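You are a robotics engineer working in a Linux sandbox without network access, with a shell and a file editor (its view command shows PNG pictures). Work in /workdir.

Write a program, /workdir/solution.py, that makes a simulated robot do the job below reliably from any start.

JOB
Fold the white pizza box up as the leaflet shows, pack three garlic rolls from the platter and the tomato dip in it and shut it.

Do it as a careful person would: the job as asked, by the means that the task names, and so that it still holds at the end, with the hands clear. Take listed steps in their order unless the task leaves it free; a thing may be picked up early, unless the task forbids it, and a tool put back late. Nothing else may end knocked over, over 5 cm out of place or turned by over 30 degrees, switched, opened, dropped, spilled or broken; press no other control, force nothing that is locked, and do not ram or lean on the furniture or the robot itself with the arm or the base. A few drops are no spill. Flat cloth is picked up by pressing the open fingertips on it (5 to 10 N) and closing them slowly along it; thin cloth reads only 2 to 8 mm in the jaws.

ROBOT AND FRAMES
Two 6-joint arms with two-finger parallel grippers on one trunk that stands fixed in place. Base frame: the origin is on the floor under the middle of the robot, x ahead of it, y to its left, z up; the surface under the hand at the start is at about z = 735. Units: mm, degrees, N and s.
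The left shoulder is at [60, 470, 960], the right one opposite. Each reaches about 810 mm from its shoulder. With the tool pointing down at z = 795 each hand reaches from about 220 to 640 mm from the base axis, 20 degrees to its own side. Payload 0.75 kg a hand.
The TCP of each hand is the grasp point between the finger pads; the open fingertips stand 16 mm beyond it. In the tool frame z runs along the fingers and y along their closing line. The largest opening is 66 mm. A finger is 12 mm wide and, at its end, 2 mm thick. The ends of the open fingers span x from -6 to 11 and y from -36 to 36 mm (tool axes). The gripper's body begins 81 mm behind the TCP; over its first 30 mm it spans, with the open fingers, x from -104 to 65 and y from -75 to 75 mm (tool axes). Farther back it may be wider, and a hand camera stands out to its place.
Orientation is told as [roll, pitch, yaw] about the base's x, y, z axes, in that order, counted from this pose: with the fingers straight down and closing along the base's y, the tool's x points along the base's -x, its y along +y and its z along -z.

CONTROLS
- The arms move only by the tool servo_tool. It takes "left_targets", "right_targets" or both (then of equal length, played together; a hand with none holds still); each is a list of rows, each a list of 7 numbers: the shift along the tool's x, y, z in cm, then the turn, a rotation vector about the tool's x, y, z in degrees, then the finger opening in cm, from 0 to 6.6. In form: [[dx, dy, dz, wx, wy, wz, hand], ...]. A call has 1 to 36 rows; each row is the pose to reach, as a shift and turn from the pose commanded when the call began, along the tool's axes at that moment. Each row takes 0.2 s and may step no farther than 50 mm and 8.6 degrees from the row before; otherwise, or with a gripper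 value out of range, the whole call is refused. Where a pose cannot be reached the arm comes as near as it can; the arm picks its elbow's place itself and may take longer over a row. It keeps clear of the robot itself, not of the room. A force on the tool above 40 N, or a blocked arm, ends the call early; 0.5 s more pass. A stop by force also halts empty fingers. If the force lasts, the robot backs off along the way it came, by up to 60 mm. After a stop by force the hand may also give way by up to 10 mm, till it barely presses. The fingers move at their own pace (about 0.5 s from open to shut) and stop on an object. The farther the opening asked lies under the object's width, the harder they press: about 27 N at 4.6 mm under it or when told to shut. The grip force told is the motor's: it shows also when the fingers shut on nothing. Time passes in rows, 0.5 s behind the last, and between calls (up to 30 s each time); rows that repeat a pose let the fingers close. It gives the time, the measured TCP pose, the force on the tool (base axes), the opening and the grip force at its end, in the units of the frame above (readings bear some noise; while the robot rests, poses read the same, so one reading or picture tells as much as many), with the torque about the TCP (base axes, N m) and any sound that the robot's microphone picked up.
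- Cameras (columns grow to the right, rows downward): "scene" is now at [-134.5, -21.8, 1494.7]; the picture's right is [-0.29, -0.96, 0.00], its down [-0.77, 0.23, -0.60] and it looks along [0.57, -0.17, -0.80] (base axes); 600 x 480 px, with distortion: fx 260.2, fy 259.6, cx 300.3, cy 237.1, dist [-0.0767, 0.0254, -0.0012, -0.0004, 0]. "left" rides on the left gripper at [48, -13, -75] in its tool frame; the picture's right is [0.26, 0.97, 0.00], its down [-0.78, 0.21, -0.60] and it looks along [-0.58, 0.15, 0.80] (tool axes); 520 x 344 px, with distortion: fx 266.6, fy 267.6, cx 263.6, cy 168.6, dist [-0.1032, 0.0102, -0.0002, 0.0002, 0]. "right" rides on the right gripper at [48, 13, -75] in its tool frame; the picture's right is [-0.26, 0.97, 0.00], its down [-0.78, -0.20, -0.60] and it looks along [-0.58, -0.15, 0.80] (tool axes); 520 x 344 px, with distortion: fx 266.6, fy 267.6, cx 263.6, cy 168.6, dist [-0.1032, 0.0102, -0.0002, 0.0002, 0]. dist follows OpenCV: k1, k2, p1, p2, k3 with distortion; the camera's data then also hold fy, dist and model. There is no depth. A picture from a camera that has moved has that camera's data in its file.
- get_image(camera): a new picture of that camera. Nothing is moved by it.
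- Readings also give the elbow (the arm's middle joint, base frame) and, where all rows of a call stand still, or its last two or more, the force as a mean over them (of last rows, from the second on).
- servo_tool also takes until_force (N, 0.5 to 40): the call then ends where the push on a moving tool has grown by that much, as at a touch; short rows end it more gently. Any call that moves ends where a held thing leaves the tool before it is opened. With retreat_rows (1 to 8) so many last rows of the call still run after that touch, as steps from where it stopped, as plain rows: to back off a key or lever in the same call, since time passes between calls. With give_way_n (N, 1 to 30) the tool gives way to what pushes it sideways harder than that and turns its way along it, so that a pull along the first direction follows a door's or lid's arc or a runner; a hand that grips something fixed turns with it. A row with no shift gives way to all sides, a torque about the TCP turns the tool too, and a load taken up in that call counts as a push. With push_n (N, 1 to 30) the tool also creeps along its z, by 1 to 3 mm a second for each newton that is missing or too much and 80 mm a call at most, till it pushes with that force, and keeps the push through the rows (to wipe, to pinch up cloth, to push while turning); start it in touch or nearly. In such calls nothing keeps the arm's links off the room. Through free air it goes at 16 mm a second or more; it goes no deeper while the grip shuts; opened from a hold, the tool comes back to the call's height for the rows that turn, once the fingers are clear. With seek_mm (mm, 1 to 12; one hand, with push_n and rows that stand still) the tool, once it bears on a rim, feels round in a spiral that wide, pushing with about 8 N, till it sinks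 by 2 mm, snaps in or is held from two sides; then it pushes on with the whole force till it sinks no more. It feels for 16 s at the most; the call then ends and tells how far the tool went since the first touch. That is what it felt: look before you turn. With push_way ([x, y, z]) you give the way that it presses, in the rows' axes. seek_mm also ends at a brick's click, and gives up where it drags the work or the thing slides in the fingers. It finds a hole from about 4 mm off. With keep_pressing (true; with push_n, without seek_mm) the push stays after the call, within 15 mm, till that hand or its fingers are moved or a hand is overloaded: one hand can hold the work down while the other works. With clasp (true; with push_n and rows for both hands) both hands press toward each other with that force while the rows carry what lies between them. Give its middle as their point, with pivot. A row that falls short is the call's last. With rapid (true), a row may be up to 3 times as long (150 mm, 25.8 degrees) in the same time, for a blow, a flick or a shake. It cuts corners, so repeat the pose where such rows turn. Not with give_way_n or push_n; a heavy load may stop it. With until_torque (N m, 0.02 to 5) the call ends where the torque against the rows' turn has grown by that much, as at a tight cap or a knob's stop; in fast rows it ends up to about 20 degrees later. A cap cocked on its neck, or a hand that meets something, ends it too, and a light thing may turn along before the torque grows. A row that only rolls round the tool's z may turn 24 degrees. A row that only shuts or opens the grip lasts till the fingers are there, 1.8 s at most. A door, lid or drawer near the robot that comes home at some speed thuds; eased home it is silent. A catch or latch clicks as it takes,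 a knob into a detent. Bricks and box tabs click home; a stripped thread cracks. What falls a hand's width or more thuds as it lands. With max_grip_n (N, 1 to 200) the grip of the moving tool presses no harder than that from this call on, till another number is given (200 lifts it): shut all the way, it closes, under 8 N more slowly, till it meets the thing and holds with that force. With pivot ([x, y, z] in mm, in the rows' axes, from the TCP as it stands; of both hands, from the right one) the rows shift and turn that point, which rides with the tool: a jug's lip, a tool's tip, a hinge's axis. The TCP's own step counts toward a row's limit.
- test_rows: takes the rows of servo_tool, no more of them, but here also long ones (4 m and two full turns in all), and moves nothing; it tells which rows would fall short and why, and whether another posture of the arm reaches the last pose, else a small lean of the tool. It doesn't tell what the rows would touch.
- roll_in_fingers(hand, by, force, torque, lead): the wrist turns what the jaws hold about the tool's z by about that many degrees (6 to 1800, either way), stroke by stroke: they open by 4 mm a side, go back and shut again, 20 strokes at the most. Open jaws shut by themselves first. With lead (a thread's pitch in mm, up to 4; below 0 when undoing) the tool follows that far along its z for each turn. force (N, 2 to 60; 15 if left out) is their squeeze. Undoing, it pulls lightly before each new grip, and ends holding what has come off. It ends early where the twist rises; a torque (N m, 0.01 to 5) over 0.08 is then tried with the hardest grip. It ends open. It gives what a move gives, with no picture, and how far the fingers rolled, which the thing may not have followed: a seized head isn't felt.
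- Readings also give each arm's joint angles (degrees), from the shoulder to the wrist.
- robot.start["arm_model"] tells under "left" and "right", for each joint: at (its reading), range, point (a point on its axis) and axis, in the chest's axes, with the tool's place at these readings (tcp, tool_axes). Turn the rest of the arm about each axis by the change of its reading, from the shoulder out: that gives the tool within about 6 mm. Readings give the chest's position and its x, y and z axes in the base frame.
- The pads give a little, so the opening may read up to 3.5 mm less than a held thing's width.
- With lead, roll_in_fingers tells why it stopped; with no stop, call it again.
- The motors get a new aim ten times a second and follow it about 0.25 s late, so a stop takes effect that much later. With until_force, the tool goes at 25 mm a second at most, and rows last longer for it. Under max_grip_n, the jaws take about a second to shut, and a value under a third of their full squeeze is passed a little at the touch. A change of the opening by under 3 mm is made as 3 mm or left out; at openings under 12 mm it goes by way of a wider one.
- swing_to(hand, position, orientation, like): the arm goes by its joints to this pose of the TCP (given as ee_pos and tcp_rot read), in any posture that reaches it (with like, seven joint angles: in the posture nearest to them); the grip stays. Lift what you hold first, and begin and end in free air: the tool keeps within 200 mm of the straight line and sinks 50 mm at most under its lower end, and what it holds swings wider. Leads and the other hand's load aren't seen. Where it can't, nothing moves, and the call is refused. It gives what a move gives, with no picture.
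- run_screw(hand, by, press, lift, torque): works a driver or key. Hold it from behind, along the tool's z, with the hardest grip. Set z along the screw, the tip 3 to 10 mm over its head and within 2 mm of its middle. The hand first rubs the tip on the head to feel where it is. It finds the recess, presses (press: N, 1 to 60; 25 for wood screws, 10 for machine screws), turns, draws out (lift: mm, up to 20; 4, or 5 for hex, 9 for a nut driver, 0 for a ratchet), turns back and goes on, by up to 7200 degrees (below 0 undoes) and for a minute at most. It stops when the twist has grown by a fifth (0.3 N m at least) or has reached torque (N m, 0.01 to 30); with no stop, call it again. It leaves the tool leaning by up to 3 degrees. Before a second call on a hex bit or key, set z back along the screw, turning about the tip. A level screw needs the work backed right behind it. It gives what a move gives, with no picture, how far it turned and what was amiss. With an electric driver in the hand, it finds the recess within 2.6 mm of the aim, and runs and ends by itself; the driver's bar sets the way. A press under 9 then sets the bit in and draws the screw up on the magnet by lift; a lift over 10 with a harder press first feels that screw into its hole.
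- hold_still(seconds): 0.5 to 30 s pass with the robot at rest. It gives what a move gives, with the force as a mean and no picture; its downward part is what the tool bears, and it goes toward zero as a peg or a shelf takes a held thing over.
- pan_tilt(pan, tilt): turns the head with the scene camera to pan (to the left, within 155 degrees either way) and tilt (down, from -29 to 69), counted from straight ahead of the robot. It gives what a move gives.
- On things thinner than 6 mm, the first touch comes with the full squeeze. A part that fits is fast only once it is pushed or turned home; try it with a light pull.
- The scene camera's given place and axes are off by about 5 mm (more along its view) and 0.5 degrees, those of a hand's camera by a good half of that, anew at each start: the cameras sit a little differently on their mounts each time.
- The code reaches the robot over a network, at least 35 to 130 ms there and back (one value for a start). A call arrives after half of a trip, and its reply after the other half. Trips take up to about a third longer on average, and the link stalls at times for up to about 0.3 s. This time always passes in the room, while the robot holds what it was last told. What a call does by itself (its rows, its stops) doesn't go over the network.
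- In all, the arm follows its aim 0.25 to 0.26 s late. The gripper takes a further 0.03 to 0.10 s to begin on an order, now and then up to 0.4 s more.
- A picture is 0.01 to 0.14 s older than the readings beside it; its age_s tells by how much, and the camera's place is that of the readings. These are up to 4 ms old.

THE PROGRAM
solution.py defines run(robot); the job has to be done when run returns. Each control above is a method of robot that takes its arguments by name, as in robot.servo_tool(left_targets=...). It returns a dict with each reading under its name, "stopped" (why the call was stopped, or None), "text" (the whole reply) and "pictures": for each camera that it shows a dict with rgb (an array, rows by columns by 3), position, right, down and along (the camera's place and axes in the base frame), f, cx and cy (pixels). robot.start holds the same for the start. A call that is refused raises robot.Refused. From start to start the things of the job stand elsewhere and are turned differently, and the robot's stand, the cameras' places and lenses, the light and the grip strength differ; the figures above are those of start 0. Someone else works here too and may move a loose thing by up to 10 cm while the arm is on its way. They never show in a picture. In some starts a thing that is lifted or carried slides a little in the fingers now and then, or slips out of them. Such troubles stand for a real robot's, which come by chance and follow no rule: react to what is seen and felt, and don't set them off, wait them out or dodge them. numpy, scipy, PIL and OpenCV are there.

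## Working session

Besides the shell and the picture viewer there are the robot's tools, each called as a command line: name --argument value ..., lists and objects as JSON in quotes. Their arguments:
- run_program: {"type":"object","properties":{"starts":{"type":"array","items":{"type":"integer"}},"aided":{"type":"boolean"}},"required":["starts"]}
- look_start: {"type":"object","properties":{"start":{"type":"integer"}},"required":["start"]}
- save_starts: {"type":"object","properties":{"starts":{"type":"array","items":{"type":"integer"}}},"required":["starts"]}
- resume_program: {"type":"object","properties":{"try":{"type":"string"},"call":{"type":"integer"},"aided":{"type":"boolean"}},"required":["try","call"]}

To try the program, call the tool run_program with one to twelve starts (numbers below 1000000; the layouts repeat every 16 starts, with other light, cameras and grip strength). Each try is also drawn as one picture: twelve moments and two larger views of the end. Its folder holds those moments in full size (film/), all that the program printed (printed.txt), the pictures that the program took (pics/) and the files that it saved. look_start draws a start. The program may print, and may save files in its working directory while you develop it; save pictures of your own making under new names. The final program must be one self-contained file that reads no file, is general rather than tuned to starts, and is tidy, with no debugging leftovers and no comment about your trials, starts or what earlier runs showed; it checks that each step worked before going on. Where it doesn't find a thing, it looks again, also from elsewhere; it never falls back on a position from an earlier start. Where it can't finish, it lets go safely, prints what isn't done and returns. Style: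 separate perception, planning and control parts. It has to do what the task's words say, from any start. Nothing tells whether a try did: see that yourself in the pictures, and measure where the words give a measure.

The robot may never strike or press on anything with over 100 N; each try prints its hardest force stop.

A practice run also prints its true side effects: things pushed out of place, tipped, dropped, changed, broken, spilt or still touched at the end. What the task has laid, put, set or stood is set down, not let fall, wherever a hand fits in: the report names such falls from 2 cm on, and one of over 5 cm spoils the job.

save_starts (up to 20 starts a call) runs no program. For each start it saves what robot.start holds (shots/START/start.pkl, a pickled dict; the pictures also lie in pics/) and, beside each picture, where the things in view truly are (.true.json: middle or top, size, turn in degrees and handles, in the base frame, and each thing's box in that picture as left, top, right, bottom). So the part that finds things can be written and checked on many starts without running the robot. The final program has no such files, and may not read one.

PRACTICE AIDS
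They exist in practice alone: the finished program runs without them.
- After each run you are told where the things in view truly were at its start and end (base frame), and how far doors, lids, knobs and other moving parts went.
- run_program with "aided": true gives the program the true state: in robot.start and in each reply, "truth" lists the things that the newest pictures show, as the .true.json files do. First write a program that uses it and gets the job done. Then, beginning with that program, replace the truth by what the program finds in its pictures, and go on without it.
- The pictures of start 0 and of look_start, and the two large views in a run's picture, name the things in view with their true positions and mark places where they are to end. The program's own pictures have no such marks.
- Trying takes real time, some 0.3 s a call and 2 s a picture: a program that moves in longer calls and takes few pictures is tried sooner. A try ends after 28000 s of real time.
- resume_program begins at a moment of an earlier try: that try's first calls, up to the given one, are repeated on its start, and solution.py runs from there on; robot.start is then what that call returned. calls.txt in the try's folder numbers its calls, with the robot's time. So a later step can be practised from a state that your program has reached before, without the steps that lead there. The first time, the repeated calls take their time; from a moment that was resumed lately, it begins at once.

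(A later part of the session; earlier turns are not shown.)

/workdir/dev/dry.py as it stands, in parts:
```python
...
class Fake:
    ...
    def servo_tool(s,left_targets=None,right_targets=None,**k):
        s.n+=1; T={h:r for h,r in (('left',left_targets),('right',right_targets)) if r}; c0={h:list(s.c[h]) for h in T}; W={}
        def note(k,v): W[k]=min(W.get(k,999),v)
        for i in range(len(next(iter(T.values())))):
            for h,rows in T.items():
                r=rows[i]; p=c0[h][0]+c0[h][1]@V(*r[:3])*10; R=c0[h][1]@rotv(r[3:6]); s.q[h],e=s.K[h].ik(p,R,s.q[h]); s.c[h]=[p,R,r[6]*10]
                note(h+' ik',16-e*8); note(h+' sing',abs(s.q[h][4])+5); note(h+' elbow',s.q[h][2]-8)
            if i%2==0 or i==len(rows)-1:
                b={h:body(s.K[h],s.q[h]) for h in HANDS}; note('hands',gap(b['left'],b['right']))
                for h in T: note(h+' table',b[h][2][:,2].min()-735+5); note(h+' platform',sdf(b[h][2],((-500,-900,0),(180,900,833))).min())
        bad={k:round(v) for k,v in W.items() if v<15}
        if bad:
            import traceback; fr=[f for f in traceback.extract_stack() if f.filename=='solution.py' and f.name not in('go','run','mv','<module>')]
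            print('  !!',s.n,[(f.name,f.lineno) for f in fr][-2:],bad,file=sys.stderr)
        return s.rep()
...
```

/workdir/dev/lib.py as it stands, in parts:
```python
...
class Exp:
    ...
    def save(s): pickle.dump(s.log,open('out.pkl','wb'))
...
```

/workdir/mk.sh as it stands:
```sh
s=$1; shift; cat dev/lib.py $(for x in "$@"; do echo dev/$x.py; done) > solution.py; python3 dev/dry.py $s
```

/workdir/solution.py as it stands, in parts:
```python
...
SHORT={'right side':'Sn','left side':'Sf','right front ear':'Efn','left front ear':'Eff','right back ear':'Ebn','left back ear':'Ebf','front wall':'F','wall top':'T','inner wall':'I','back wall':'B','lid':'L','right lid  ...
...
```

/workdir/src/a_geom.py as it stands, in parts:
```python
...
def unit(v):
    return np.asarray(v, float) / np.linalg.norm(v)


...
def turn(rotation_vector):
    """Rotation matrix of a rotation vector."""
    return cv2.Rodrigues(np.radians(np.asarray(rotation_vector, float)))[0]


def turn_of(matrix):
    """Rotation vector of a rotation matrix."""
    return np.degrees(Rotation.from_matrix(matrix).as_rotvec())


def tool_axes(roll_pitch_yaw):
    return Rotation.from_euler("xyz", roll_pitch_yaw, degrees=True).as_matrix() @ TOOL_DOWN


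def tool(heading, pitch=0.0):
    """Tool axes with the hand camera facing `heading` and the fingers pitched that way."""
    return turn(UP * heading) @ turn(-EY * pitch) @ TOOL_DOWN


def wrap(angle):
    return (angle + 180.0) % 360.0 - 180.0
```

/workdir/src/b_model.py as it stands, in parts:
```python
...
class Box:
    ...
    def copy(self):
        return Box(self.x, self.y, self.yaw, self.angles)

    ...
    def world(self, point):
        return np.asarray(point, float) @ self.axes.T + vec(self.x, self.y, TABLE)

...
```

```bash
cd /workdir && python3 dev/fitk.py 021_start4 021_start12 2>&1 | tail -52; cat dev/e7.py
```

```text
fr [ 0.54  1.44  0.72 -0.76 -0.6   1.09] [ 0.3   0.62 -0.69  0.11 -0.5   0.04] [-1 -1  1  1  1 -1] [0.48 0.38 0.11]
go [ 0.14  1.22 -0.36  0.13 -0.04 -0.73] [ 0.01  0.03 -0.71 -0.06 -0.49 -0.04] [-1 -1  1 -1  1  1] [ 0.28  0.25 -0.  ]
fr [-0.16  0.2   0.89  0.08 -0.01  0.58] [-0.12  0.29  1.09 -0.04  0.55  0.01] [ 1  1 -1 -1 -1 -1] [ 0.37  0.2  -0.  ]
pr [-0.18  0.52  0.55 -0.03  0.19  0.25] [0.03 0.16 0.92 0.08 0.52 0.04] [ 1  1 -1 -1 -1  1] [ 0.37  0.18 -0.  ]
pr [-0.14 -0.04 -0.12 -0.12  0.98  0.35] [-0.31 -4.52 -0.35 -0.06  1.2   0.05] [ 1  1  1 -1 -1  1] [ 0.38  0.18 -0.  ]
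pr [-0.15 -1.1  -0.34 -0.16  1.73  0.29] [-0.09 -9.78 -1.48  0.05  2.1   0.07] [-1  1  1  1 -1 -1] [ 0.38  0.18 -0.  ]
pr [ 0.67 -1.13 -0.28  0.05  1.64  0.63] [ 0.51 -9.65 -1.67  0.35  1.97  0.16] [-1  1 -1 -1  1 -1] [ 0.38  0.18 -0.  ]
pr [-0.93 -1.14 -0.29 -0.48  1.65 -0.45] [-0.53 -9.36 -1.39 -0.37  1.99 -0.17] [ 1 -1  1  1  1  1] [ 0.38  0.18 -0.  ]
pr [-0.07 -1.05 -0.58 -0.42  1.12  0.47] [-0.25 -7.94 -2.14 -0.11  1.07 -0.  ] [-1 -1  1 -1 -1 -1] [0.38 0.18 0.  ]
pr [-0.06 -1.53  0.54 -0.42  1.11  0.48] [-0.23 -8.15 -0.14 -0.03  2.26  0.05] [ 1  1 -1  1  1 -1] [ 0.38  0.18 -0.  ]
pr [-0.06 -0.02  0.4  -0.32 -0.13  0.39] [ 0.09 -2.34 -0.91  0.03  0.1   0.01] [ 1 -1  1  1  1 -1] [ 0.38  0.18 -0.  ]
pr [-0.06  1.65  0.56 -0.25  0.07  0.44] [0.07 1.04 0.71 0.01 0.09 0.  ] [-1 -1 -1  1  1 -1] [ 0.37  0.18 -0.01]
pr [-0.12  1.55  0.94 -0.21 -0.21  0.33] [0.09 0.66 0.64 0.07 0.14 0.04] [-1 -1 -1  1  1 -1] [ 0.37  0.21 -0.01]
fr [-0.32  0.3   0.78  0.54  0.5  -0.66] [-0.2  -0.16  0.82 -0.05  0.52 -0.02] [ 1  1 -1 -1 -1  1] [0.49 0.29 0.06]
pr [-0.43 -0.04  0.78  0.38  0.44 -0.54] [-0.16 -3.06  0.13 -0.06  0.68 -0.03] [ 1  1 -1 -1 -1  1] [0.5  0.27 0.06]
pr [-0.38 -0.56 -0.01  0.25  0.77 -0.41] [-0.12 -5.58 -1.31 -0.07  0.37 -0.04] [ 1  1  1 -1 -1  1] [0.5  0.27 0.07]
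pr [-0.39 -1.32 -0.31  0.17  0.83 -0.37] [ -0.95 -10.76  -2.94  -0.2    0.34  -0.02] [ 1  1  1 -1 -1  1] [0.5  0.28 0.07]
pr [ 0.29 -1.34 -0.24  0.03  0.67  0.4 ] [  0.49 -10.18  -3.01   0.09   0.17   0.06] [-1 -1  1  1 -1 -1] [0.5  0.28 0.07]
pr [-1.06 -1.34 -0.19  0.18  0.52 -0.73] [-1.15 -9.41 -2.71 -0.35  0.2  -0.14] [ 1  1 -1 -1  1  1] [0.5  0.28 0.07]
pr [-0.36 -1.   -0.82 -0.15  0.32  0.33] [-0.96 -9.11 -4.06 -0.21 -0.63 -0.01] [-1 -1  1  1 -1 -1] [0.5  0.28 0.07]
pr [-0.38 -1.45  0.05  0.02  0.6   0.16] [ 0.04 -9.39 -1.66 -0.01  0.75  0.  ] [-1  1 -1  1  1 -1] [0.5  0.28 0.07]
pr [-0.36 -0.05 -0.27 -0.08 -0.28  0.29] [ 0.25 -4.78 -2.68 -0.01 -0.7  -0.01] [-1 -1  1  1  1 -1] [0.5  0.28 0.07]
pr [-0.36  1.55  0.    0.28  0.14  0.01] [ 0.42 -0.05 -0.03  0.09 -0.02  0.01] [-1 -1 -1  1  1 -1] [0.5  0.27 0.06]
pr [-0.29  1.73  1.22  0.04 -0.24  0.41] [ 0.2   0.88  0.31  0.06 -0.06  0.03] [-1 -1 -1  1  1 -1] [0.49 0.29 0.06]
021_start4 left 37
  0 [ 0.46 -0.24] res 0.20 sd 0.34
  1 [ 0.2  -0.51  1.44  0.47] res 0.31 sd 1.07
  2 [ 0.33 -0.11  2.19] res 0.30 sd 0.64
  3 [ 0.45 -0.31  5.27] res 0.22 sd 0.36
  4 [ 0.6  -0.19  1.85] res 0.37 sd 0.63
  5 [ 2.62 -0.42] res 0.27 sd 0.51
021_start4 right 15
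  0 [ 0.01 -0.28] res 0.12 sd 0.30
  1 [ 0.2  -0.69  1.73  0.65] res 0.26 sd 0.66
  2 [ 0.38 -0.05  1.17] res 0.29 sd 0.58
  3 [ 0.85 -0.09 -2.61] res 0.24 sd 0.28
  4 [-0.05 -0.15  3.36] res 0.29 sd 0.36
  5 [ 4.03 -0.05] res 0.29 sd 0.31
021_start12 left 29
  0 [ 0.52 -0.21] res 0.22 sd 0.31
  1 [ 0.26 -0.54  3.45 -1.2 ] res 0.33 sd 1.04
  2 [ 0.35 -0.17  0.97] res 0.38 sd 0.74
  3 [ 1.31 -0.19  0.64] res 0.42 sd 0.47
  4 [ 0.32 -0.22  5.84] res 0.39 sd 0.49
  5 [ 3.05 -0.2 ] res 0.45 sd 0.52
021_start12 right 15
  0 [ 0.13 -0.25] res 0.20 sd 0.32
  1 [-0.16 -0.56  1.28  0.68] res 0.35 sd 0.63
  2 [0.85 0.48 1.96] res 0.47 sd 0.64
  3 [ 0.06 -0.22  4.32] res 0.39 sd 0.52
  4 [-0.09 -0.22  3.49] res 0.32 sd 0.47
  5 [ 2.19 -0.36] res 0.47 sd 0.63
def run(robot):
    c=Exp(robot); rng=np.random.default_rng(1)
    for h,s in(('left',1),('right',-1)): 
        p,R=V(330,s*330,950),tool(-s*30); c.keep('swing',robot.swing_to(hand=h,position=p.tolist(),orientation=R2rpy(R).tolist())); c.cmd[h]=[p,R,0]
    def pose(s):
        r=rng.uniform(330,520); a=rng.uniform(10,42); k,n=cs(a); R=lean(-s*a+rng.uniform(-60,60),*(V(k,-s*n)*rng.uniform(-10,45)+V(n,s*k)*rng.uniform(-25,25)))
        return V(60+r*k,s*(470-r*n),1075+rng.uniform(-20,60))+R[:,2]*200,R,0
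    for i in range(14): c.go(step=45,astep=8,tag='free',left=[pose(1)],right=[pose(-1)])
    for h,s in(('left',1),('right',-1)): c.run(h,[(V(330,s*400,900),tool(-s*20),0)],step=45,astep=8)
    c.look(); h='left'
    for X,Y,pitch in((0,150,0),(0,-60,20)):
        R=tool(-45,pitch); p,R,_=c.W(h,V(X,Y,3),R,0)
        c.run(h,[(p+UP*50,R,0)],tag='free'); b=c.meas(h)[0]-c.cmd[h][0]; p=p-b; rad=unit((p-V(60,470,0))*[1,1,0]); tan=np.cross(UP,rad)
        for d in((0,0,0),(-3,0,-8),(-6,0,-16),(-6,6,-16),(-6,-6,-16),(-10,0,-16),(-3,0,-16),(-3,0,-6),(0,0,10),(0,0,70)):
            r=c.run(h,[(p+rad*d[0]+tan*d[1]+UP*d[2],R,0)],tag='press',step=12)
            if r['stopped']: break
    c.log.append(('start',None,robot.start)); c.save()
```

```bash
cd /workdir && python3 -c "
from PIL import Image
import numpy as np
ims=[Image.open(f'shots/{n}/pics/000_{c}.png').convert('RGB') for n,c in ((4,'left'),(10,'left'),(3,'right'),(7,'left'))]
a=np.vstack([np.hstack([np.array(i) for i in ims[:2]]),np.hstack([np.array(i) for i in ims[2:]])])
a=(255*(a/255)**.7).astype(np.uint8)
Image.fromarray(a).resize((1300,860),Image.LANCZOS).save('tmp/a.jpg',quality=90)
"
```

```text
(no output)
```

View /workdir/tmp/a.jpg

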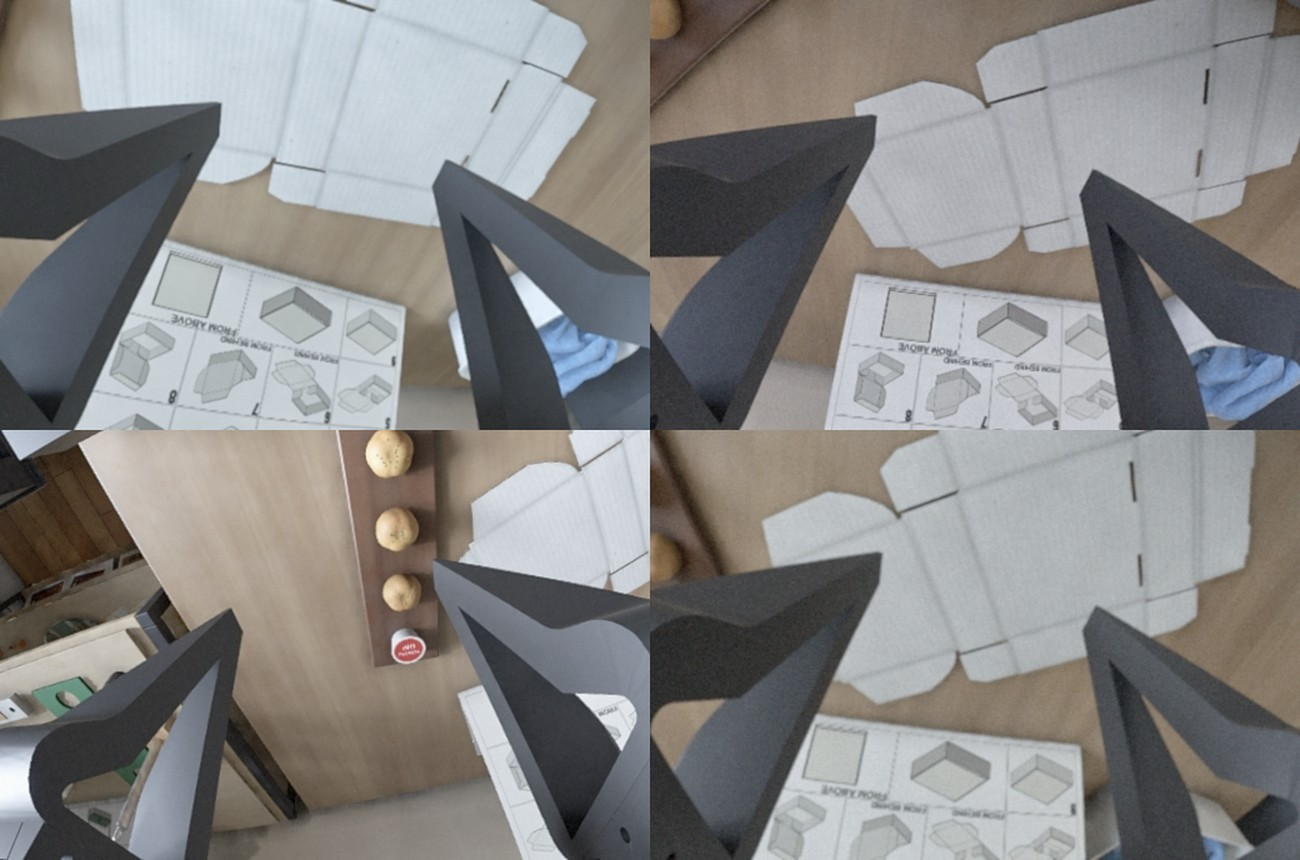

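```bash
cd /workdir
cat > src/d_arm.py <<'EOF'


# ----------------------------------------------------------------------------------------------
# Control: the soft arms
# ----------------------------------------------------------------------------------------------

JOINTS = [0, 1, 3, 4, 5, 6]
COMPLIANCE = vec(0.5, 0.2, 0.35, 0.8, 0.7, 3.0)      # degrees that each joint gives to a newton metre
SAG = vec(0.0, 1.85, 1.8, 3.5, 3.5, 0.0)             # degrees that it sinks for a metre of lever
LAG = vec(0.24, 0.55, 0.42, 0.25, 0.4, 0.3)          # degrees that friction keeps it behind its aim
WIDE = 66.0
TIP = vec(2, 0, 16)


class Pose:
    """A pose of the tool, with the finger opening and the force that it is to exert there."""

    def __init__(self, place, axes, opening, force=(0, 0, 0)):
        self.place, self.axes = np.array(place, float), np.array(axes, float)
        self.opening, self.force = float(opening), np.array(force, float)

    @staticmethod
    def at_tip(tip, axes, opening, finger=0, force=(0, 0, 0)):
        """The pose that has a fingertip (-1 or +1 along the tool's y; 0 for their middle) at `tip`."""
        return Pose(tip - axes @ (TIP + EY * finger * opening / 2), axes, opening, force)

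    def tip(self, finger=0):
        return self.place + self.axes @ (TIP + EY * finger * self.opening / 2)

    def but(self, shift=(0, 0, 0), opening=None, force=None):
        return Pose(self.place + shift, self.axes, self.opening if opening is None else opening,
                    self.force if force is None else force)

    def towards(self, other, share):
        return Pose(self.place + share * (other.place - self.place),
                    self.axes @ turn(share * turn_of(self.axes.T @ other.axes)),
                    self.opening + share * (other.opening - self.opening), self.force + share * (other.force - self.force))

    def steps_to(self, other, step, swing):
        distance, angle = np.linalg.norm(other.place - self.place), np.linalg.norm(turn_of(self.axes.T @ other.axes))
        return max(1, int(np.ceil(max(distance / step, angle / swing) - 1e-6)))


class Chain:
    """The kinematics of one arm."""

    def __init__(self, model, chest):
        self.zero, self.range = np.array(model["at"])[JOINTS], np.array(model["range"])[JOINTS]
        self.points = np.array(model["point"])[JOINTS] + chest
        self.axes = np.array([unit(axis) for axis in np.array(model["axis"])[JOINTS]])
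        self.tcp = np.array(model["tcp"]) + chest
        self.tool = Rotation.from_matrix(np.array(model["tool_axes"]).T).as_matrix()
        self.shoulder = self.points[1]

    def forward(self, joints):
        """The tool's place and axes, and a point on each joint's axis with that axis."""
        rotation, shift, points, axes = np.eye(3), np.zeros(3), [], []
        for point, axis, angle in zip(self.points, self.axes, joints - self.zero):
            points.append(rotation @ point + shift)
            axes.append(rotation @ axis)
            step = turn(axis * angle)
            shift, rotation = shift + rotation @ (point - step @ point), rotation @ step
        return rotation @ self.tcp + shift, rotation @ self.tool, np.array(points), np.array(axes)

    def jacobian(self, joints):
        place, axes, points, directions = self.forward(joints)
        return place, axes, np.r_[np.cross(directions, place - points).T, directions.T]

    def inverse(self, place, axes, joints):
        """The joint angles near `joints` for a pose, and by how much they miss it."""
        weights = vec(1, 1, 1, 200, 200, 200)
        for _ in range(40):
            now, now_axes, jacobian = self.jacobian(joints)
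            miss = np.r_[place - now, np.radians(turn_of(axes @ now_axes.T))] * weights
            if np.linalg.norm(miss) < 0.05:
                break
            jacobian = jacobian * weights[:, None]
            change = np.linalg.solve(jacobian.T @ jacobian + 25 * np.eye(6), jacobian.T @ miss)
            change *= min(1.0, 0.4 / max(np.abs(change).max(), 1e-9))
            joints = np.clip(joints + np.degrees(change), *self.range.T)
        return joints, np.linalg.norm(miss)

    def give(self, joints, force, torque=(0, 0, 0)):
        """How far the joints stand from their aim under their own weight and a load on the tool."""
        _, _, jacobian = self.jacobian(joints)
        return SAG * (jacobian[:3].T @ -UP) / 1000 + COMPLIANCE * (jacobian.T @ np.r_[np.asarray(force) / 1000, torque])


class Arm:
    """One arm: its readings, how far its hand truly lies from them, and the aim that it was last given."""

    def __init__(self, name, start):
        self.name = name
        self.chain = Chain(start["arm_model"][name], np.array(start["chest position"]))
        self.error = np.zeros(6)
        self.trim = np.zeros(6)
        self.lag = np.zeros(6)
        self.read(start)
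        self.aim = self.reading
        self.goal = self.pose

    def read(self, reply):
        self.reading = Pose(reply[self.name + "_ee_pos"], tool_axes(reply[self.name + "_tcp_rot"]), reply[self.name + "_gripper_width"])
        self.joints = self.chain.inverse(self.reading.place, self.reading.axes, np.array(reply[self.name + "_joint angles"])[JOINTS])[0]
        self.force, self.torque = np.array(reply[self.name + "_force"]), np.array(reply[self.name + "_wrist_torque"])
        self.grip = reply[self.name + "_grip_force"]

    @property
    def pose(self):
        """Where the hand truly is."""
        return Pose(self.reading.place + self.error[:3], turn(self.error[3:]) @ self.reading.axes, self.reading.opening)

    def joints_for(self, pose, near=None):
        return self.chain.inverse(pose.place - self.error[:3], turn(-self.error[3:]) @ pose.axes, self.joints if near is None else near)

    def aims(self, path):
        """The poses to command so that the soft arm passes through `path`."""
        joints, aims = self.joints_for(self.goal)[0], []
        for pose in path:
            before, joints = joints, self.joints_for(pose, joints)[0]
            self.lag = np.clip(self.lag + 1.5 * (joints - before), -LAG, LAG)
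            place, axes, _, _ = self.chain.forward(joints - self.chain.give(joints, -pose.force) + self.lag + self.trim)
            aims.append(Pose(place, axes, pose.opening))
        return aims

    def rows(self, aims):
        start = self.aim
        return [[*map(float, start.axes.T @ (aim.place - start.place) / 10), *map(float, turn_of(start.axes.T @ aim.axes)),
                 float(np.clip(aim.opening, 0, WIDE)) / 10] for aim in aims]

    def recover_aim(self, opening, let_go):
        """After a call that ended off its last row: reckon the aim from the readings."""
        joints = self.joints if let_go else self.joints - self.chain.give(self.joints, self.force, self.torque) + self.lag + self.trim
        self.aim = Pose(*self.chain.forward(joints)[:2], opening)
        self.goal = self.pose.but(opening=opening)

    def miss(self):
        """How far the fingertips stand from their goal."""
        return self.goal.tip() - self.pose.tip()

    def learn_trim(self):
        """In free air: take what the joints have missed into the coming aims."""
        self.trim = np.clip(self.trim + 0.8 * (self.joints_for(self.goal)[0] - self.joints), -2.5, 2.5)


class Motion:
    """Plays paths of true poses on the robot."""

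    def __init__(self, robot, start):
        self.robot = robot
        self.arms = {name: Arm(name, start) for name in HANDS}
        self.stopped, self.clicks = None, 0

    def take(self, reply):
        for arm in self.arms.values():
            arm.read(reply)
        self.stopped = reply["stopped"]
        self.clicks += str(reply.get("sound") or "").count("click")

    def play(self, step=30.0, swing=6.5, hold=0, left=None, right=None, **options):
        """Move one hand or both through their poses. Gives whether they got through."""
        paths = {}
        for name, poses in (("left", left), ("right", right)):
            if poses:
                paths[name] = []
                for a, b in zip([self.arms[name].goal, *poses], poses):
                    count = a.steps_to(b, step, swing)
                    paths[name] += [a.towards(b, (i + 1) / count) for i in range(count)]
        length = max(map(len, paths.values())) + hold
        plans = {}
        for name, path in paths.items():
            path += [path[-1]] * (length - len(path))
            plans[name] = self.eased(self.arms[name], path)
        length = max(map(len, plans.values()))
        for plan in plans.values():
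            plan += [plan[-1]] * (length - len(plan))
        for first in range(0, length, 36):
            parts = {name: plan[first:first + 36] for name, plan in plans.items()}
            targets = {name + "_targets": self.arms[name].rows([aim for _, aim in part]) for name, part in parts.items()}
            reply = self.robot.servo_tool(**targets, **options)
            self.take(reply)
            short = "out of reach" in reply["text"]
            for name, part in parts.items():
                arm = self.arms[name]
                arm.goal, arm.aim = part[-1]
                if self.stopped or short:
                    arm.recover_aim(arm.aim.opening, "measured one" in str(self.stopped))
            if self.stopped or short:
                return False
        return True

    @staticmethod
    def eased(arm, path):
        """Pairs of pose and aim, with further rows wherever the aims lie too far apart."""
        plan, last = [], arm.aim
        for pose, aim in zip(path, arm.aims(path)):
            count = last.steps_to(aim, 48, 8.3)
            plan += [(pose, last.towards(aim, (i + 1) / count)) for i in range(count)]
            last = aim
        return plan

    def move(self, arm, poses, **options):
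        return self.play(**{arm.name: poses}, **options)

    def settle(self, arm, pose, within=1.5, tries=3):
        """Go to a pose in free air, and correct till the fingertips stand there."""
        for _ in range(tries):
            if not self.move(arm, [pose], step=15, hold=1):
                return False
            if np.linalg.norm(arm.miss()) < within:
                break
            arm.learn_trim()
        return True
EOF
python3 - <<'EOF'
import pickle,glob
for f in sorted(glob.glob('/workdir/runs/0*/out.pkl')):
    try: L=pickle.load(open(f,'rb'))
    except Exception as e: continue
    seen=set()
    for e in L:
        r=e[-1] if isinstance(e,tuple) else e
        if isinstance(r,dict):
            if r.get('stopped') and r['stopped'][:25] not in seen: seen.add(r['stopped'][:25]); print(f[14:17],'STOP',r['stopped'][:420])
            for l in r.get('text','').split('\n'):
                if 'out of reach' in l and 'oor' not in seen: seen.add('oor'); print(f[14:17],l[:400])
L=pickle.load(open('/workdir/runs/020_start4/out.pkl','rb'))
print([r for t,c,r in L if t=='pic'][0]['text'][:600]); print({k:(v if k!='rgb' else v.shape) for k,v in [r for t,c,r in L if t=='pic'][0]['pictures']['scene'].items()})
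EOF
```

```text
005 STOP stopped in row 3 (left hand): the force on the tool passed its limit at 43 N (the readings are from after the stop); the commanded pose is now the measured one
005 STOP stopped in row 16 (left hand): the force on the tool changed by as much as was asked; the commanded pose now lies on the row's line, as far along as the tool got
006 left hand out of reach, approached as far as the arm can: row 3 (row 3: the arm would meet the robot's body; short by 19.0 mm and 0.0 degrees)
013 STOP stopped in row 2 (left hand): the force on the tool passed its limit at 42 N (the readings are from after the stop); the commanded pose is now the measured one
013 STOP stopped in row 4 (left hand): the force on the tool passed its limit at 58 N (the readings are from after the stop); the commanded pose is now the measured one
013 STOP stopped in row 3 (left hand): the force on the tool passed its limit at 43 N (the readings are from after the stop); the commanded pose is now the measured one
018 left hand out of reach, approached as far as the arm can: row 3 (row 3: the arm would meet the robot's body; short by 5.0 mm and 0.0 degrees)
018 STOP stopped in row 2 (left hand): the force on the tool passed its limit at 44 N (the readings are from after the stop); the commanded pose is now the measured one
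018 STOP stopped in row 18 (left hand): the force on the tool passed its limit at 54 N (the readings are from after the stop); the commanded pose is now the measured one
020 STOP stopped in row 12 (left hand): the force on the tool passed its limit at 47 N (the readings are from after the stop); the commanded pose is now the measured one
020 left hand out of reach, approached as far as the arm can: row 6 (row 6: joint 2 at its end (1 is at the shoulder); short by 3.0 mm and 4.0 degrees)
020 STOP stopped in row 3 (left hand): the force on the tool passed its limit at 40 N (the readings are from after the stop); the commanded pose is now the measured one
021 STOP stopped in row 1 (left hand): the force on the tool passed its limit at 52 N (the readings are from after the stop); the commanded pose is now the measured one
taken
{'position': array([-141.5,   10.1, 1484.4]), 'right': array([ 0.1513, -0.9885,  0.    ]), 'down': array([-0.8705, -0.1332, -0.4738]), 'along': array([ 0.4684,  0.0717, -0.8806]), 'f': 300.9, 'cx': 300.3, 'cy': 237.1, 'fy': 300.2, 'dist': array([-0.0767,  0.0254, -0.0012, -0.0004,  0.    ]), 'model': 'radial', 'age_s': 0.04, 'rgb': (480, 600, 3)}
```

```bash
cd /workdir && python3 - <<'EOF'
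s=open('src/d_arm.py').read()
s=s.replace("""        joints = self.joints if let_go else self.joints - self.chain.give(self.joints, self.force, self.torque) + self.lag + self.trim
""","""        joints = self.joints if let_go else self.joints - self.chain.give(self.joints, self.force, self.torque) + self.lag
        self.trim = np.zeros(6)
""")
open('src/d_arm.py','w').write(s)
EOF
cat > dev/harness.py <<'EOF'


# ---------------- development harness (not part of the final program) ----------------
import pickle, sys, time
np.set_printoptions(precision=1, suppress=True, linewidth=220)
TRUE={'right side':'near side','left side':'far side','right front ear':'near front ear','left front ear':'far front ear','right back ear':'near back ear','left back ear':'far back ear','front wall':'front','wall top':'top','inner wall':'inner','back wall':'back','lid':'lid','right lid wing':'near wing','left lid wing':'far wing','lid flap':'flap'}
ABBR={'near side':'Sn','far side':'Sf','near front ear':'Efn','far front ear':'Eff','near back ear':'Ebn','far back ear':'Ebf','front':'F','top':'T','inner':'I','back':'B','lid':'L','near wing':'Wn','far wing':'Wf','flap':'P','floor':'_'}
def true_box(things,old=None):
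    b=old.copy() if old else Box(0,0,0); b.z=getattr(old,'z',0); b.tilt=getattr(old,'tilt',0)
    for t in things or []:
        if t['name']=='white pizza box': b.x,b.y,b.yaw=*t['centre'][:2],wrap(t['yaw']+180); b.z=t['centre'][2]-736; b.tilt=t['tilt']
        elif t['name'][16:] in TRUE: b.angles[TRUE[t['name'][16:]]]=t['now']
    return b
def fmt(b,only=None):
    return '(%.0f,%.0f,%.0f%s) '%(b.x,b.y,b.yaw,' z%d t%d'%(b.z,b.tilt) if getattr(b,'z',0)>1 or getattr(b,'tilt',0)>1 else '')+' '.join('%s=%.0f'%(ABBR[k],v) for k,v in b.angles.items() if abs(v)>1.5 and (only is None or k in only))
class Logged:
    def __init__(s,robot):
        s._r=robot; s.start=robot.start; s.Refused=robot.Refused; s.log=[]; s.n=0; s.truth=true_box(robot.start.get('truth')); s.time=robot.start.get('time',0)
        s.log.append(('start',{},robot.start,None))
    def __getattr__(s,name):
        f=getattr(s._r,name)
        def call(**k):
            r=f(**k); s.n+=name!='test_rows'; s.truth=true_box(r.get('truth'),s.truth); s.time=r.get('time',s.time)
            fr=sys._getframe(1); st=[]
            while fr and len(st)<7:
                st.append('%s:%d'%(fr.f_code.co_name,fr.f_lineno)); fr=fr.f_back
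            st=[x for x in st if x.split(':')[0] not in('play','move','<lambda>')][:4]
            s.log.append((name,k,r,st))
            if r.get('stopped') and 'as was asked' not in r['stopped']: print('   STOP',s.n,st[:3],r['stopped'][:85])
            for l in r.get('text','').split('\n'):
                if 'out of reach' in l: print('   SHORT',s.n,st[:3],l[:5],l[55:140])
            if r.get('sound'): print('   SOUND',s.n,r['sound'])
            return r
        return call
    def save(s): pickle.dump(s.log,open('out.pkl','wb'))
EOF
cat > dev/dry2.py <<'EOF'
import sys,json,runpy,pickle,os,io,contextlib,glob,traceback; sys.path.insert(0,'dev')
from dry import *
class Fake2(Fake):
    def servo_tool(s,left_targets=None,right_targets=None,**k):
        for rows in (left_targets,right_targets):
            if rows:
                assert len(rows)<=36; a=np.array([[0]*7]+rows)
                assert np.linalg.norm(np.diff(a[:,:3],axis=0),axis=1).max()<=5.0,'step'
        return Fake.servo_tool(s,left_targets,right_targets,**k)
    def get_image(s,camera):
        r=Fake.get_image(s,camera); r['dry']=True; return r
if __name__=='__main__':
    a=sys.argv[1]
    if ':' in a:
        d=glob.glob('runs/'+a.split(':')[0]+'*')[0]; log=pickle.load(open(d+'/out.pkl','rb')); n=a.split(':')[1]; log=log[:int(n)+1] if n else log
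        st=dict([e[2] for e in log if 'left_ee_pos' in e[2]][-1]); st['truth']=log[-1][2]['truth']; N=int(d.split('start')[1])%16
        st['arm_model']=pickle.load(open(f'shots/{N}/start.pkl','rb'))['arm_model']; f=Fake2(N,st)
    else: f=Fake2(int(a)%16)
    f.start['dry']=True
    g=runpy.run_path('solution.py'); os.chdir('tmp')
    with contextlib.redirect_stdout(io.StringIO()): g['run'](f)
    print('dry ok',f.n,'calls')
EOF
sed -i "s/f.name not in('go','run','mv','<module>')/f.name not in('go','mv','<module>','play','move','call','settle')/" dev/dry.py
cat > mk.sh <<'EOF'
# sh mk.sh START|RUN:CALL|- xN : solution.py = src + harness + experiment, then a dry run
s=$1; shift; cat src/*.py dev/harness.py $(for x in "$@"; do echo dev/$x.py; done) > solution.py; [ "$s" = "-" ] || python3 dev/dry2.py $s
EOF
cat > dev/x1.py <<'EOF'
def run(robot):
    R=Logged(robot); m=Motion(R,R.start); L,Rt=m.arms['left'],m.arms['right']; b=R.truth
    def at(arm,X,Y,Z,head,pitch=0,roll=0,g=66,pic=True):
        A=b.axes@turn(UP*head)@turn(EX*roll)@tool(0,pitch); P=Pose.at_tip(b.world((X,Y,Z)),A,g)
        m.move(arm,[P]); e0=arm.miss(); m.settle(arm,P); print(arm.name[0],X,Y,Z,head,pitch,roll,e0,arm.miss(),arm.trim)
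        if pic: R.get_image(camera=arm.name)
    at(L,-30,80,200,-45,-20); at(L,105,0,30,-90); at(L,105,0,70,-90,g=0); at(L,70,0,50,-90,0,-35); at(L,-105,0,30,-90); at(L,-105,0,90,-90,pic=False)
    at(L,0,165,30,0); at(L,-40,150,110,0,-25); at(L,0,130,40,-90,35); at(L,0,60,120,-90,-15); at(L,-60,-100,130,-45,-10); at(L,-50,-150,50,-90); at(L,-50,250,250,-30,pic=False)
    R.get_image(camera='scene')
    at(Rt,-60,-280,200,30,-15); at(Rt,-50,-220,100,0,-15); at(Rt,-20,-290,60,80,0); at(Rt,0,-60,40,70,30); at(Rt,0,-60,60,30,10,25,g=0)
    R.save()
EOF
sh mk.sh 4 x1
```

```text
dry ok 63 calls  !! 12 [('run', 656), ('at', 654)] {'left ik': -51, 'left elbow': 13}
  !! 13 [('run', 656), ('at', 654)] {'left elbow': 13}
  !! 16 [('run', 656), ('at', 654)] {'left elbow': 15}
  !! 60 [('run', 659), ('at', 654)] {'right ik': -3, 'right elbow': 9}
  !! 61 [('run', 659), ('at', 654)] {'right elbow': 12}
```

```bash
cd /workdir && sed -i 's/at(L,70,0,50,-90,0,-35)/at(L,70,0,50,-90,0,35)/; s/at(Rt,0,-60,60,30,10,25,g=0)/at(Rt,-30,-80,60,30,15,25,g=0)/' dev/x1.py && sh mk.sh 4 x1
```

```text
dry ok 60 calls
```

run_program --starts '[4,12]' --aided true

```text
start 4: the program ran to its end; ended at 98 s after 86 calls; force stops 0; side effects: none; picture: runs/022_start4/film.png
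truly, at the start (base frame, mm): white pizza box middle [407.0, 173.0, 736.0], turned -178.0 degrees; garlic roll middle [378.0, -264.0, 760.0], turned -163.0 degrees; white pizza box inside top [407.0, 172.0, 738.0], turned -178.0 degrees; garlic roll middle [452.0, -295.0, 760.0], turned -123.0 degrees; garlic roll middle [305.0, -233.0, 760.0], turned 157.0 degrees; tomato dip middle [525.0, -326.0, 760.0], turned -113.0 degrees; white pizza box right back ear middle [303.0, 62.0, 736.0], turned to 0.0 degrees (shut 90.0, open 0.0); white pizza box back wall middle [411.0, 65.0, 736.0], turned to -0.0 degrees (shut 90.0, open 0.0); white pizza box right lid wing middle [318.0, -45.0, 736.0], turned to 0.0 degrees (shut 90.0, open 0.0); white pizza box lid middle [415.0, -38.0, 736.0], turned to 0.0 degrees (shut 90.0, open 0.0); white pizza box right side middle [299.0, 169.0, 736.0], turned to -0.0 degrees (shut 90.0, open 0.0); platter middle [415.0, -280.0, 741.0], turned -113.0 degrees; white pizza box left back ear middle [519.0, 70.0, 736.0], turned to 0.0 degrees (shut 90.0, open 0.0); white pizza box left lid wing middle [513.0, -37.0, 736.0], turned to 0.0 degrees (shut 90.0, open 0.0); white pizza box lid flap middle [419.0, -136.0, 736.0], turned to 0.0 degrees (shut 90.0, open 0.0); white pizza box left side middle [515.0, 178.0, 736.0], turned to -0.0 degrees (shut 90.0, open 0.0)
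truly, at the end (base frame, mm): white pizza box middle [407.0, 173.0, 736.0], turned -178.0 degrees; garlic roll middle [378.0, -264.0, 760.0], turned -163.0 degrees; white pizza box inside top [407.0, 172.0, 738.0], turned -178.0 degrees; garlic roll middle [452.0, -295.0, 760.0], turned -123.0 degrees; garlic roll middle [305.0, -233.0, 760.0], turned 157.0 degrees; white pizza box back wall middle [411.0, 65.0, 736.0], turned to -0.0 degrees (shut 90.0, open 0.0); white pizza box right back ear middle [303.0, 62.0, 736.0], turned to 0.0 degrees (shut 90.0, open 0.0); white pizza box right side middle [299.0, 169.0, 736.0], turned to -0.0 degrees (shut 90.0, open 0.0); white pizza box lid middle [415.0, -38.0, 736.0], turned to 0.0 degrees (shut 90.0, open 0.0); white pizza box left back ear middle [519.0, 70.0, 736.0], turned to 0.0 degrees (shut 90.0, open 0.0); white pizza box right lid wing middle [318.0, -45.0, 736.0], turned to 0.0 degrees (shut 90.0, open 0.0); white pizza box left side middle [515.0, 178.0, 736.0], turned to -0.0 degrees (shut 90.0, open 0.0); white pizza box left lid wing middle [513.0, -37.0, 736.0], turned to 0.0 degrees (shut 90.0, open 0.0); white pizza box front wall middle [403.0, 282.0, 736.0], turned to -0.0 degrees (shut 90.0, open 0.0); white pizza box right front ear middle [295.0, 277.0, 736.0], turned to -0.0 degrees (shut 90.0, open 0.0); white pizza box lid flap middle [419.0, -136.0, 736.0], turned to 0.0 degrees (shut 90.0, open 0.0)
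truly, parts that move: white pizza box right back ear turns from 90 (shut) to 0 (open) degrees: 0 at the start, 0 to 0 on the way, 0 at the end; white pizza box back wall turns from 90 (shut) to 0 (open) degrees: -0 at the start, -0 to -0 on the way, -0 at the end; white pizza box right lid wing turns from 90 (shut) to 0 (open) degrees: 0 at the start, 0 to 0 on the way, 0 at the end; white pizza box lid turns from 90 (shut) to 0 (open) degrees: 0 at the start, 0 to 0 on the way, 0 at the end; white pizza box right side turns from 90 (shut) to 0 (open) degrees: -0 at the start, -0 to -0 on the way, -0 at the end; white pizza box left back ear turns from 90 (shut) to 0 (open) degrees: 0 at the start, 0 to 0 on the way, 0 at the end; white pizza box left lid wing turns from 90 (shut) to 0 (open) degrees: 0 at the start, 0 to 0 on the way, 0 at the end; white pizza box lid flap turns from 90 (shut) to 0 (open) degrees: 0 at the start, 0 to 0 on the way, 0 at the end
l -30 80 200 -45 -20 0 [ 0.5 -0.3 -4.4] [-0.  -1.1 -3.6] [ 0.5  1.6 -0.3 -0.  -0.3  0.7]
l 105 0 30 -90 0 0 [1.  8.  1.6] [-0.2  1.9  4.1] [-0.1  0.2  1.  -0.9  0.5  0.2]
l 105 0 70 -90 0 0 [ 4.1 -3.9 -1.1] [-3.3  0.3 -8.9] [ 0.1  1.9  0.4 -0.5 -0.5  0.2]
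l 70 0 50 -90 0 35 [ 2.7  2.1 10.9] [2.1 0.4 2.5] [-0.2  0.5  0.3  0.1  0.4 -0.4]
l -105 0 30 -90 0 0 [-0.8 -1.7 -1.2] [ 0.1 -0.7 -1.3] [-0.   0.7  0.3 -0.1 -0.1  0. ]
l -105 0 90 -90 0 0 [ 0.3  1.2 -0.5] [-1.3  3.  -1.8] [-0.2  0.8  1.1 -0.4 -0.3  0.8]
l 0 165 30 0 0 0 [ 4.  -0.1  3.7] [-0.2 -1.   0.9] [ 0.3  0.5  0.2 -1.7  0.9  1. ]
l -40 150 110 0 -25 0 [ 3.  -3.1 -1.7] [-0.2 -0.5 -0.6] [ 0.1  0.5  0.4 -1.1 -0.3  0.8]
l 0 130 40 -90 35 0 [ 2.8  3.9 -0.7] [-0.1  1.5 -0.2] [-0.1  0.3  0.3 -1.7 -0.9  1.1]
l 0 60 120 -90 -15 0 [-7.7 -1.  -4.2] [-2.2  0.5 -1.2] [ 0.1  0.9  0.8  0.1 -0.3 -0.4]
l -60 -100 130 -45 -10 0 [ 3.3 -1.4  0.9] [ 1.3  1.2 -0.3] [-0.2  1.2  0.1 -0.3 -0.1  0.2]
l -50 -150 50 -90 0 0 [-4.8 -0.7 -0.3] [ 0.5 -0.3  2. ] [0.  0.8 0.3 0.1 0.1 0.4]
l -50 250 250 -30 0 0 [2.4 1.  1.9] [-0.1 -0.4 -2.6] [ 1.1  1.2  0.1 -1.3 -0.   1.3]
r -60 -280 200 30 -15 0 [ 1.   0.6 -6.9] [-0.5 -1.4 -1.1] [-0.2  0.3  1.5  0.1 -0.9  0.1]
r -50 -220 100 0 -15 0 [-2.8  1.5  0.5] [-0.  -1.1  2.4] [ 0.2 -0.2  1.9 -0.1  0.  -0.1]
r -20 -290 60 80 0 0 [3.5 4.8 1.7] [ 0.6  0.4 -2.5] [-0.   0.6  0.5  0.5 -0.4  0.4]
r 0 -60 40 70 30 0 [-3.2 -3.1 -3.6] [0.6 2.  5.7] [ 0.2 -0.9  2.5  0.3 -0.5 -0.6]
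r -30 -80 60 30 15 25 [6.2 3.1 0.1] [-0.9 -1.7 -9.1] [-0.   1.5  0.6  0.2 -0.7 -0.6]

start 12: the program ran to its end; ended at 89 s after 86 calls; force stops 0; side effects: none; picture: runs/022_start12/film.png
truly, at the start (base frame, mm): white pizza box middle [378.0, 162.0, 736.0], turned -165.0 degrees; garlic roll middle [408.0, -287.0, 760.0], turned 72.0 degrees; white pizza box inside top [379.0, 160.0, 738.0], turned -165.0 degrees; garlic roll middle [475.0, -244.0, 760.0], turned 32.0 degrees; garlic roll middle [340.0, -329.0, 760.0], turned 112.0 degrees; tomato dip middle [272.0, -372.0, 760.0], turned 122.0 degrees; white pizza box right back ear middle [302.0, 30.0, 736.0], turned to 0.0 degrees (shut 90.0, open 0.0); white pizza box back wall middle [406.0, 57.0, 736.0], turned to -0.0 degrees (shut 90.0, open 0.0); platter middle [374.0, -308.0, 741.0], turned 122.0 degrees; white pizza box right lid wing middle [340.0, -71.0, 736.0], turned to 0.0 degrees (shut 90.0, open 0.0); white pizza box lid middle [433.0, -42.0, 736.0], turned to 0.0 degrees (shut 90.0, open 0.0); white pizza box right side middle [274.0, 134.0, 736.0], turned to -0.0 degrees (shut 90.0, open 0.0); white pizza box left back ear middle [511.0, 86.0, 736.0], turned to 0.0 degrees (shut 90.0, open 0.0); white pizza box left lid wing middle [528.0, -20.0, 736.0], turned to 0.0 degrees (shut 90.0, open 0.0); white pizza box lid flap middle [459.0, -137.0, 736.0], turned to 0.0 degrees (shut 90.0, open 0.0); white pizza box left side middle [483.0, 190.0, 736.0], turned to -0.0 degrees (shut 90.0, open 0.0)
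truly, at the end (base frame, mm): white pizza box middle [378.0, 162.0, 736.0], turned -165.0 degrees; garlic roll middle [408.0, -287.0, 760.0], turned 72.0 degrees; white pizza box inside top [379.0, 160.0, 738.0], turned -165.0 degrees; garlic roll middle [475.0, -244.0, 760.0], turned 32.0 degrees; garlic roll middle [340.0, -329.0, 760.0], turned 112.0 degrees; tomato dip middle [272.0, -372.0, 760.0], turned 122.0 degrees; white pizza box back wall middle [406.0, 57.0, 736.0], turned to -0.0 degrees (shut 90.0, open 0.0); white pizza box right back ear middle [302.0, 30.0, 736.0], turned to 0.0 degrees (shut 90.0, open 0.0); white pizza box right side middle [274.0, 134.0, 736.0], turned to -0.0 degrees (shut 90.0, open 0.0); white pizza box lid middle [433.0, -42.0, 736.0], turned to 0.0 degrees (shut 90.0, open 0.0); white pizza box left back ear middle [511.0, 86.0, 736.0], turned to 0.0 degrees (shut 90.0, open 0.0); white pizza box right lid wing middle [340.0, -71.0, 736.0], turned to 0.0 degrees (shut 90.0, open 0.0); white pizza box left side middle [483.0, 190.0, 736.0], turned to -0.0 degrees (shut 90.0, open 0.0); white pizza box left lid wing middle [528.0, -20.0, 736.0], turned to 0.0 degrees (shut 90.0, open 0.0); white pizza box front wall middle [350.0, 267.0, 736.0], turned to -0.0 degrees (shut 90.0, open 0.0); white pizza box right front ear middle [246.0, 238.0, 736.0], turned to -0.0 degrees (shut 90.0, open 0.0)
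truly, parts that move: white pizza box right back ear turns from 90 (shut) to 0 (open) degrees: 0 at the start, 0 to 0 on the way, 0 at the end; white pizza box back wall turns from 90 (shut) to 0 (open) degrees: -0 at the start, -0 to -0 on the way, -0 at the end; white pizza box right lid wing turns from 90 (shut) to 0 (open) degrees: 0 at the start, 0 to 0 on the way, 0 at the end; white pizza box lid turns from 90 (shut) to 0 (open) degrees: 0 at the start, 0 to 0 on the way, 0 at the end; white pizza box right side turns from 90 (shut) to 0 (open) degrees: -0 at the start, -0 to -0 on the way, -0 at the end; white pizza box left back ear turns from 90 (shut) to 0 (open) degrees: 0 at the start, 0 to 0 on the way, 0 at the end; white pizza box left lid wing turns from 90 (shut) to 0 (open) degrees: 0 at the start, 0 to 0 on the way, 0 at the end; white pizza box lid flap turns from 90 (shut) to 0 (open) degrees: 0 at the start, 0 to 0 on the way, 0 at the end
l -30 80 200 -45 -20 0 [-1.6  1.5 -5.6] [ 0.6 -2.3 -1.7] [ 0.3  2.1 -0.6 -0.   0.5  0.6]
l 105 0 30 -90 0 0 [1.7 3.7 6.6] [0.5 0.1 5.4] [-0.  -0.6  1.3 -0.9  0.5  0.7]
l 105 0 70 -90 0 0 [ 3.7 -4.1 -5.1] [-2.1  0.8 -7.2] [ 0.2  1.7  0.8 -0.9 -0.7  0.6]
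l 70 0 50 -90 0 35 [2.3 0.6 7.5] [ 3.1 -2.   6.2] [-0.2 -0.  -0.2  0.4  0.  -0.5]
l -105 0 30 -90 0 0 [-4.3  3.7 -8.6] [-1.   0.7 -4. ] [ 0.2  2.2  0.1 -0.3 -0.4  0.4]
l -105 0 90 -90 0 0 [ 1.4 -3.   8.6] [-1.3  1.4 -0.3] [ 0.2  1.1  0.2  0.1 -0.1  0.3]
l 0 165 30 0 0 0 [0.7 4.7 0.4] [0.9 0.5 1.6] [-0.   0.6  0.  -1.9  0.8  1.1]
l -40 150 110 0 -25 0 [ 3.1 -3.5 -2.3] [-2.7 -0.7 -1.9] [ 0.1  1.4  0.6 -0.7 -1.   0.5]
l 0 130 40 -90 35 0 [6.  1.9 5.3] [ 4.5 -1.3  4.1] [-0.1 -0.6 -0.5 -1.8 -1.5  1.3]
l 0 60 120 -90 -15 0 [-13.    3.3 -12.9] [-2.3  1.8 -1.5] [ 0.   0.8  0.8  0.2 -0.2 -0.4]
l -60 -100 130 -45 -10 0 [ 1.3 -1.   0.4] [ 0.9 -0.2  0.3] [ 0.   0.8  0.8  0.2 -0.2 -0.4]
l -50 -150 50 -90 0 0 [-1.  -0.2 -1.8] [-0.3  0.   1. ] [ 0.1  1.1  0.4  0.2  0.3 -0.2]
l -50 250 250 -30 0 0 [3.6 0.1 2.7] [ 2.5 -2.1  1. ] [ 1.2  2.  -1.2 -0.7  0.   1.4]
r -60 -280 200 30 -15 0 [ 1.3 -0.4 -5.3] [ 1.1 -1.   0.4] [-0.7  0.4  0.6  0.6 -0.7  0.1]
r -50 -220 100 0 -15 0 [-7.4  1.6 -1.1] [-1.3 -1.  -0.8] [-0.  -0.1  1.9  0.3 -0.2 -0.7]
r -20 -290 60 80 0 0 [3.6 4.7 4.8] [1.2 2.  2. ] [ 0.1 -0.  -0.1  0.5  0.   0. ]
r 0 -60 40 70 30 0 [ -2.5  -2.4 -13.4] [-3.1 -3.1 -3.6] [ 0.3  0.6  1.2  0.3  0.4 -0.5]
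r -30 -80 60 30 15 25 [ 5.1  2.5 11. ] [ 0.8  0.7 -0.5] [-0.1 -0.6  2.   1.  -1.2 -1. ]
```

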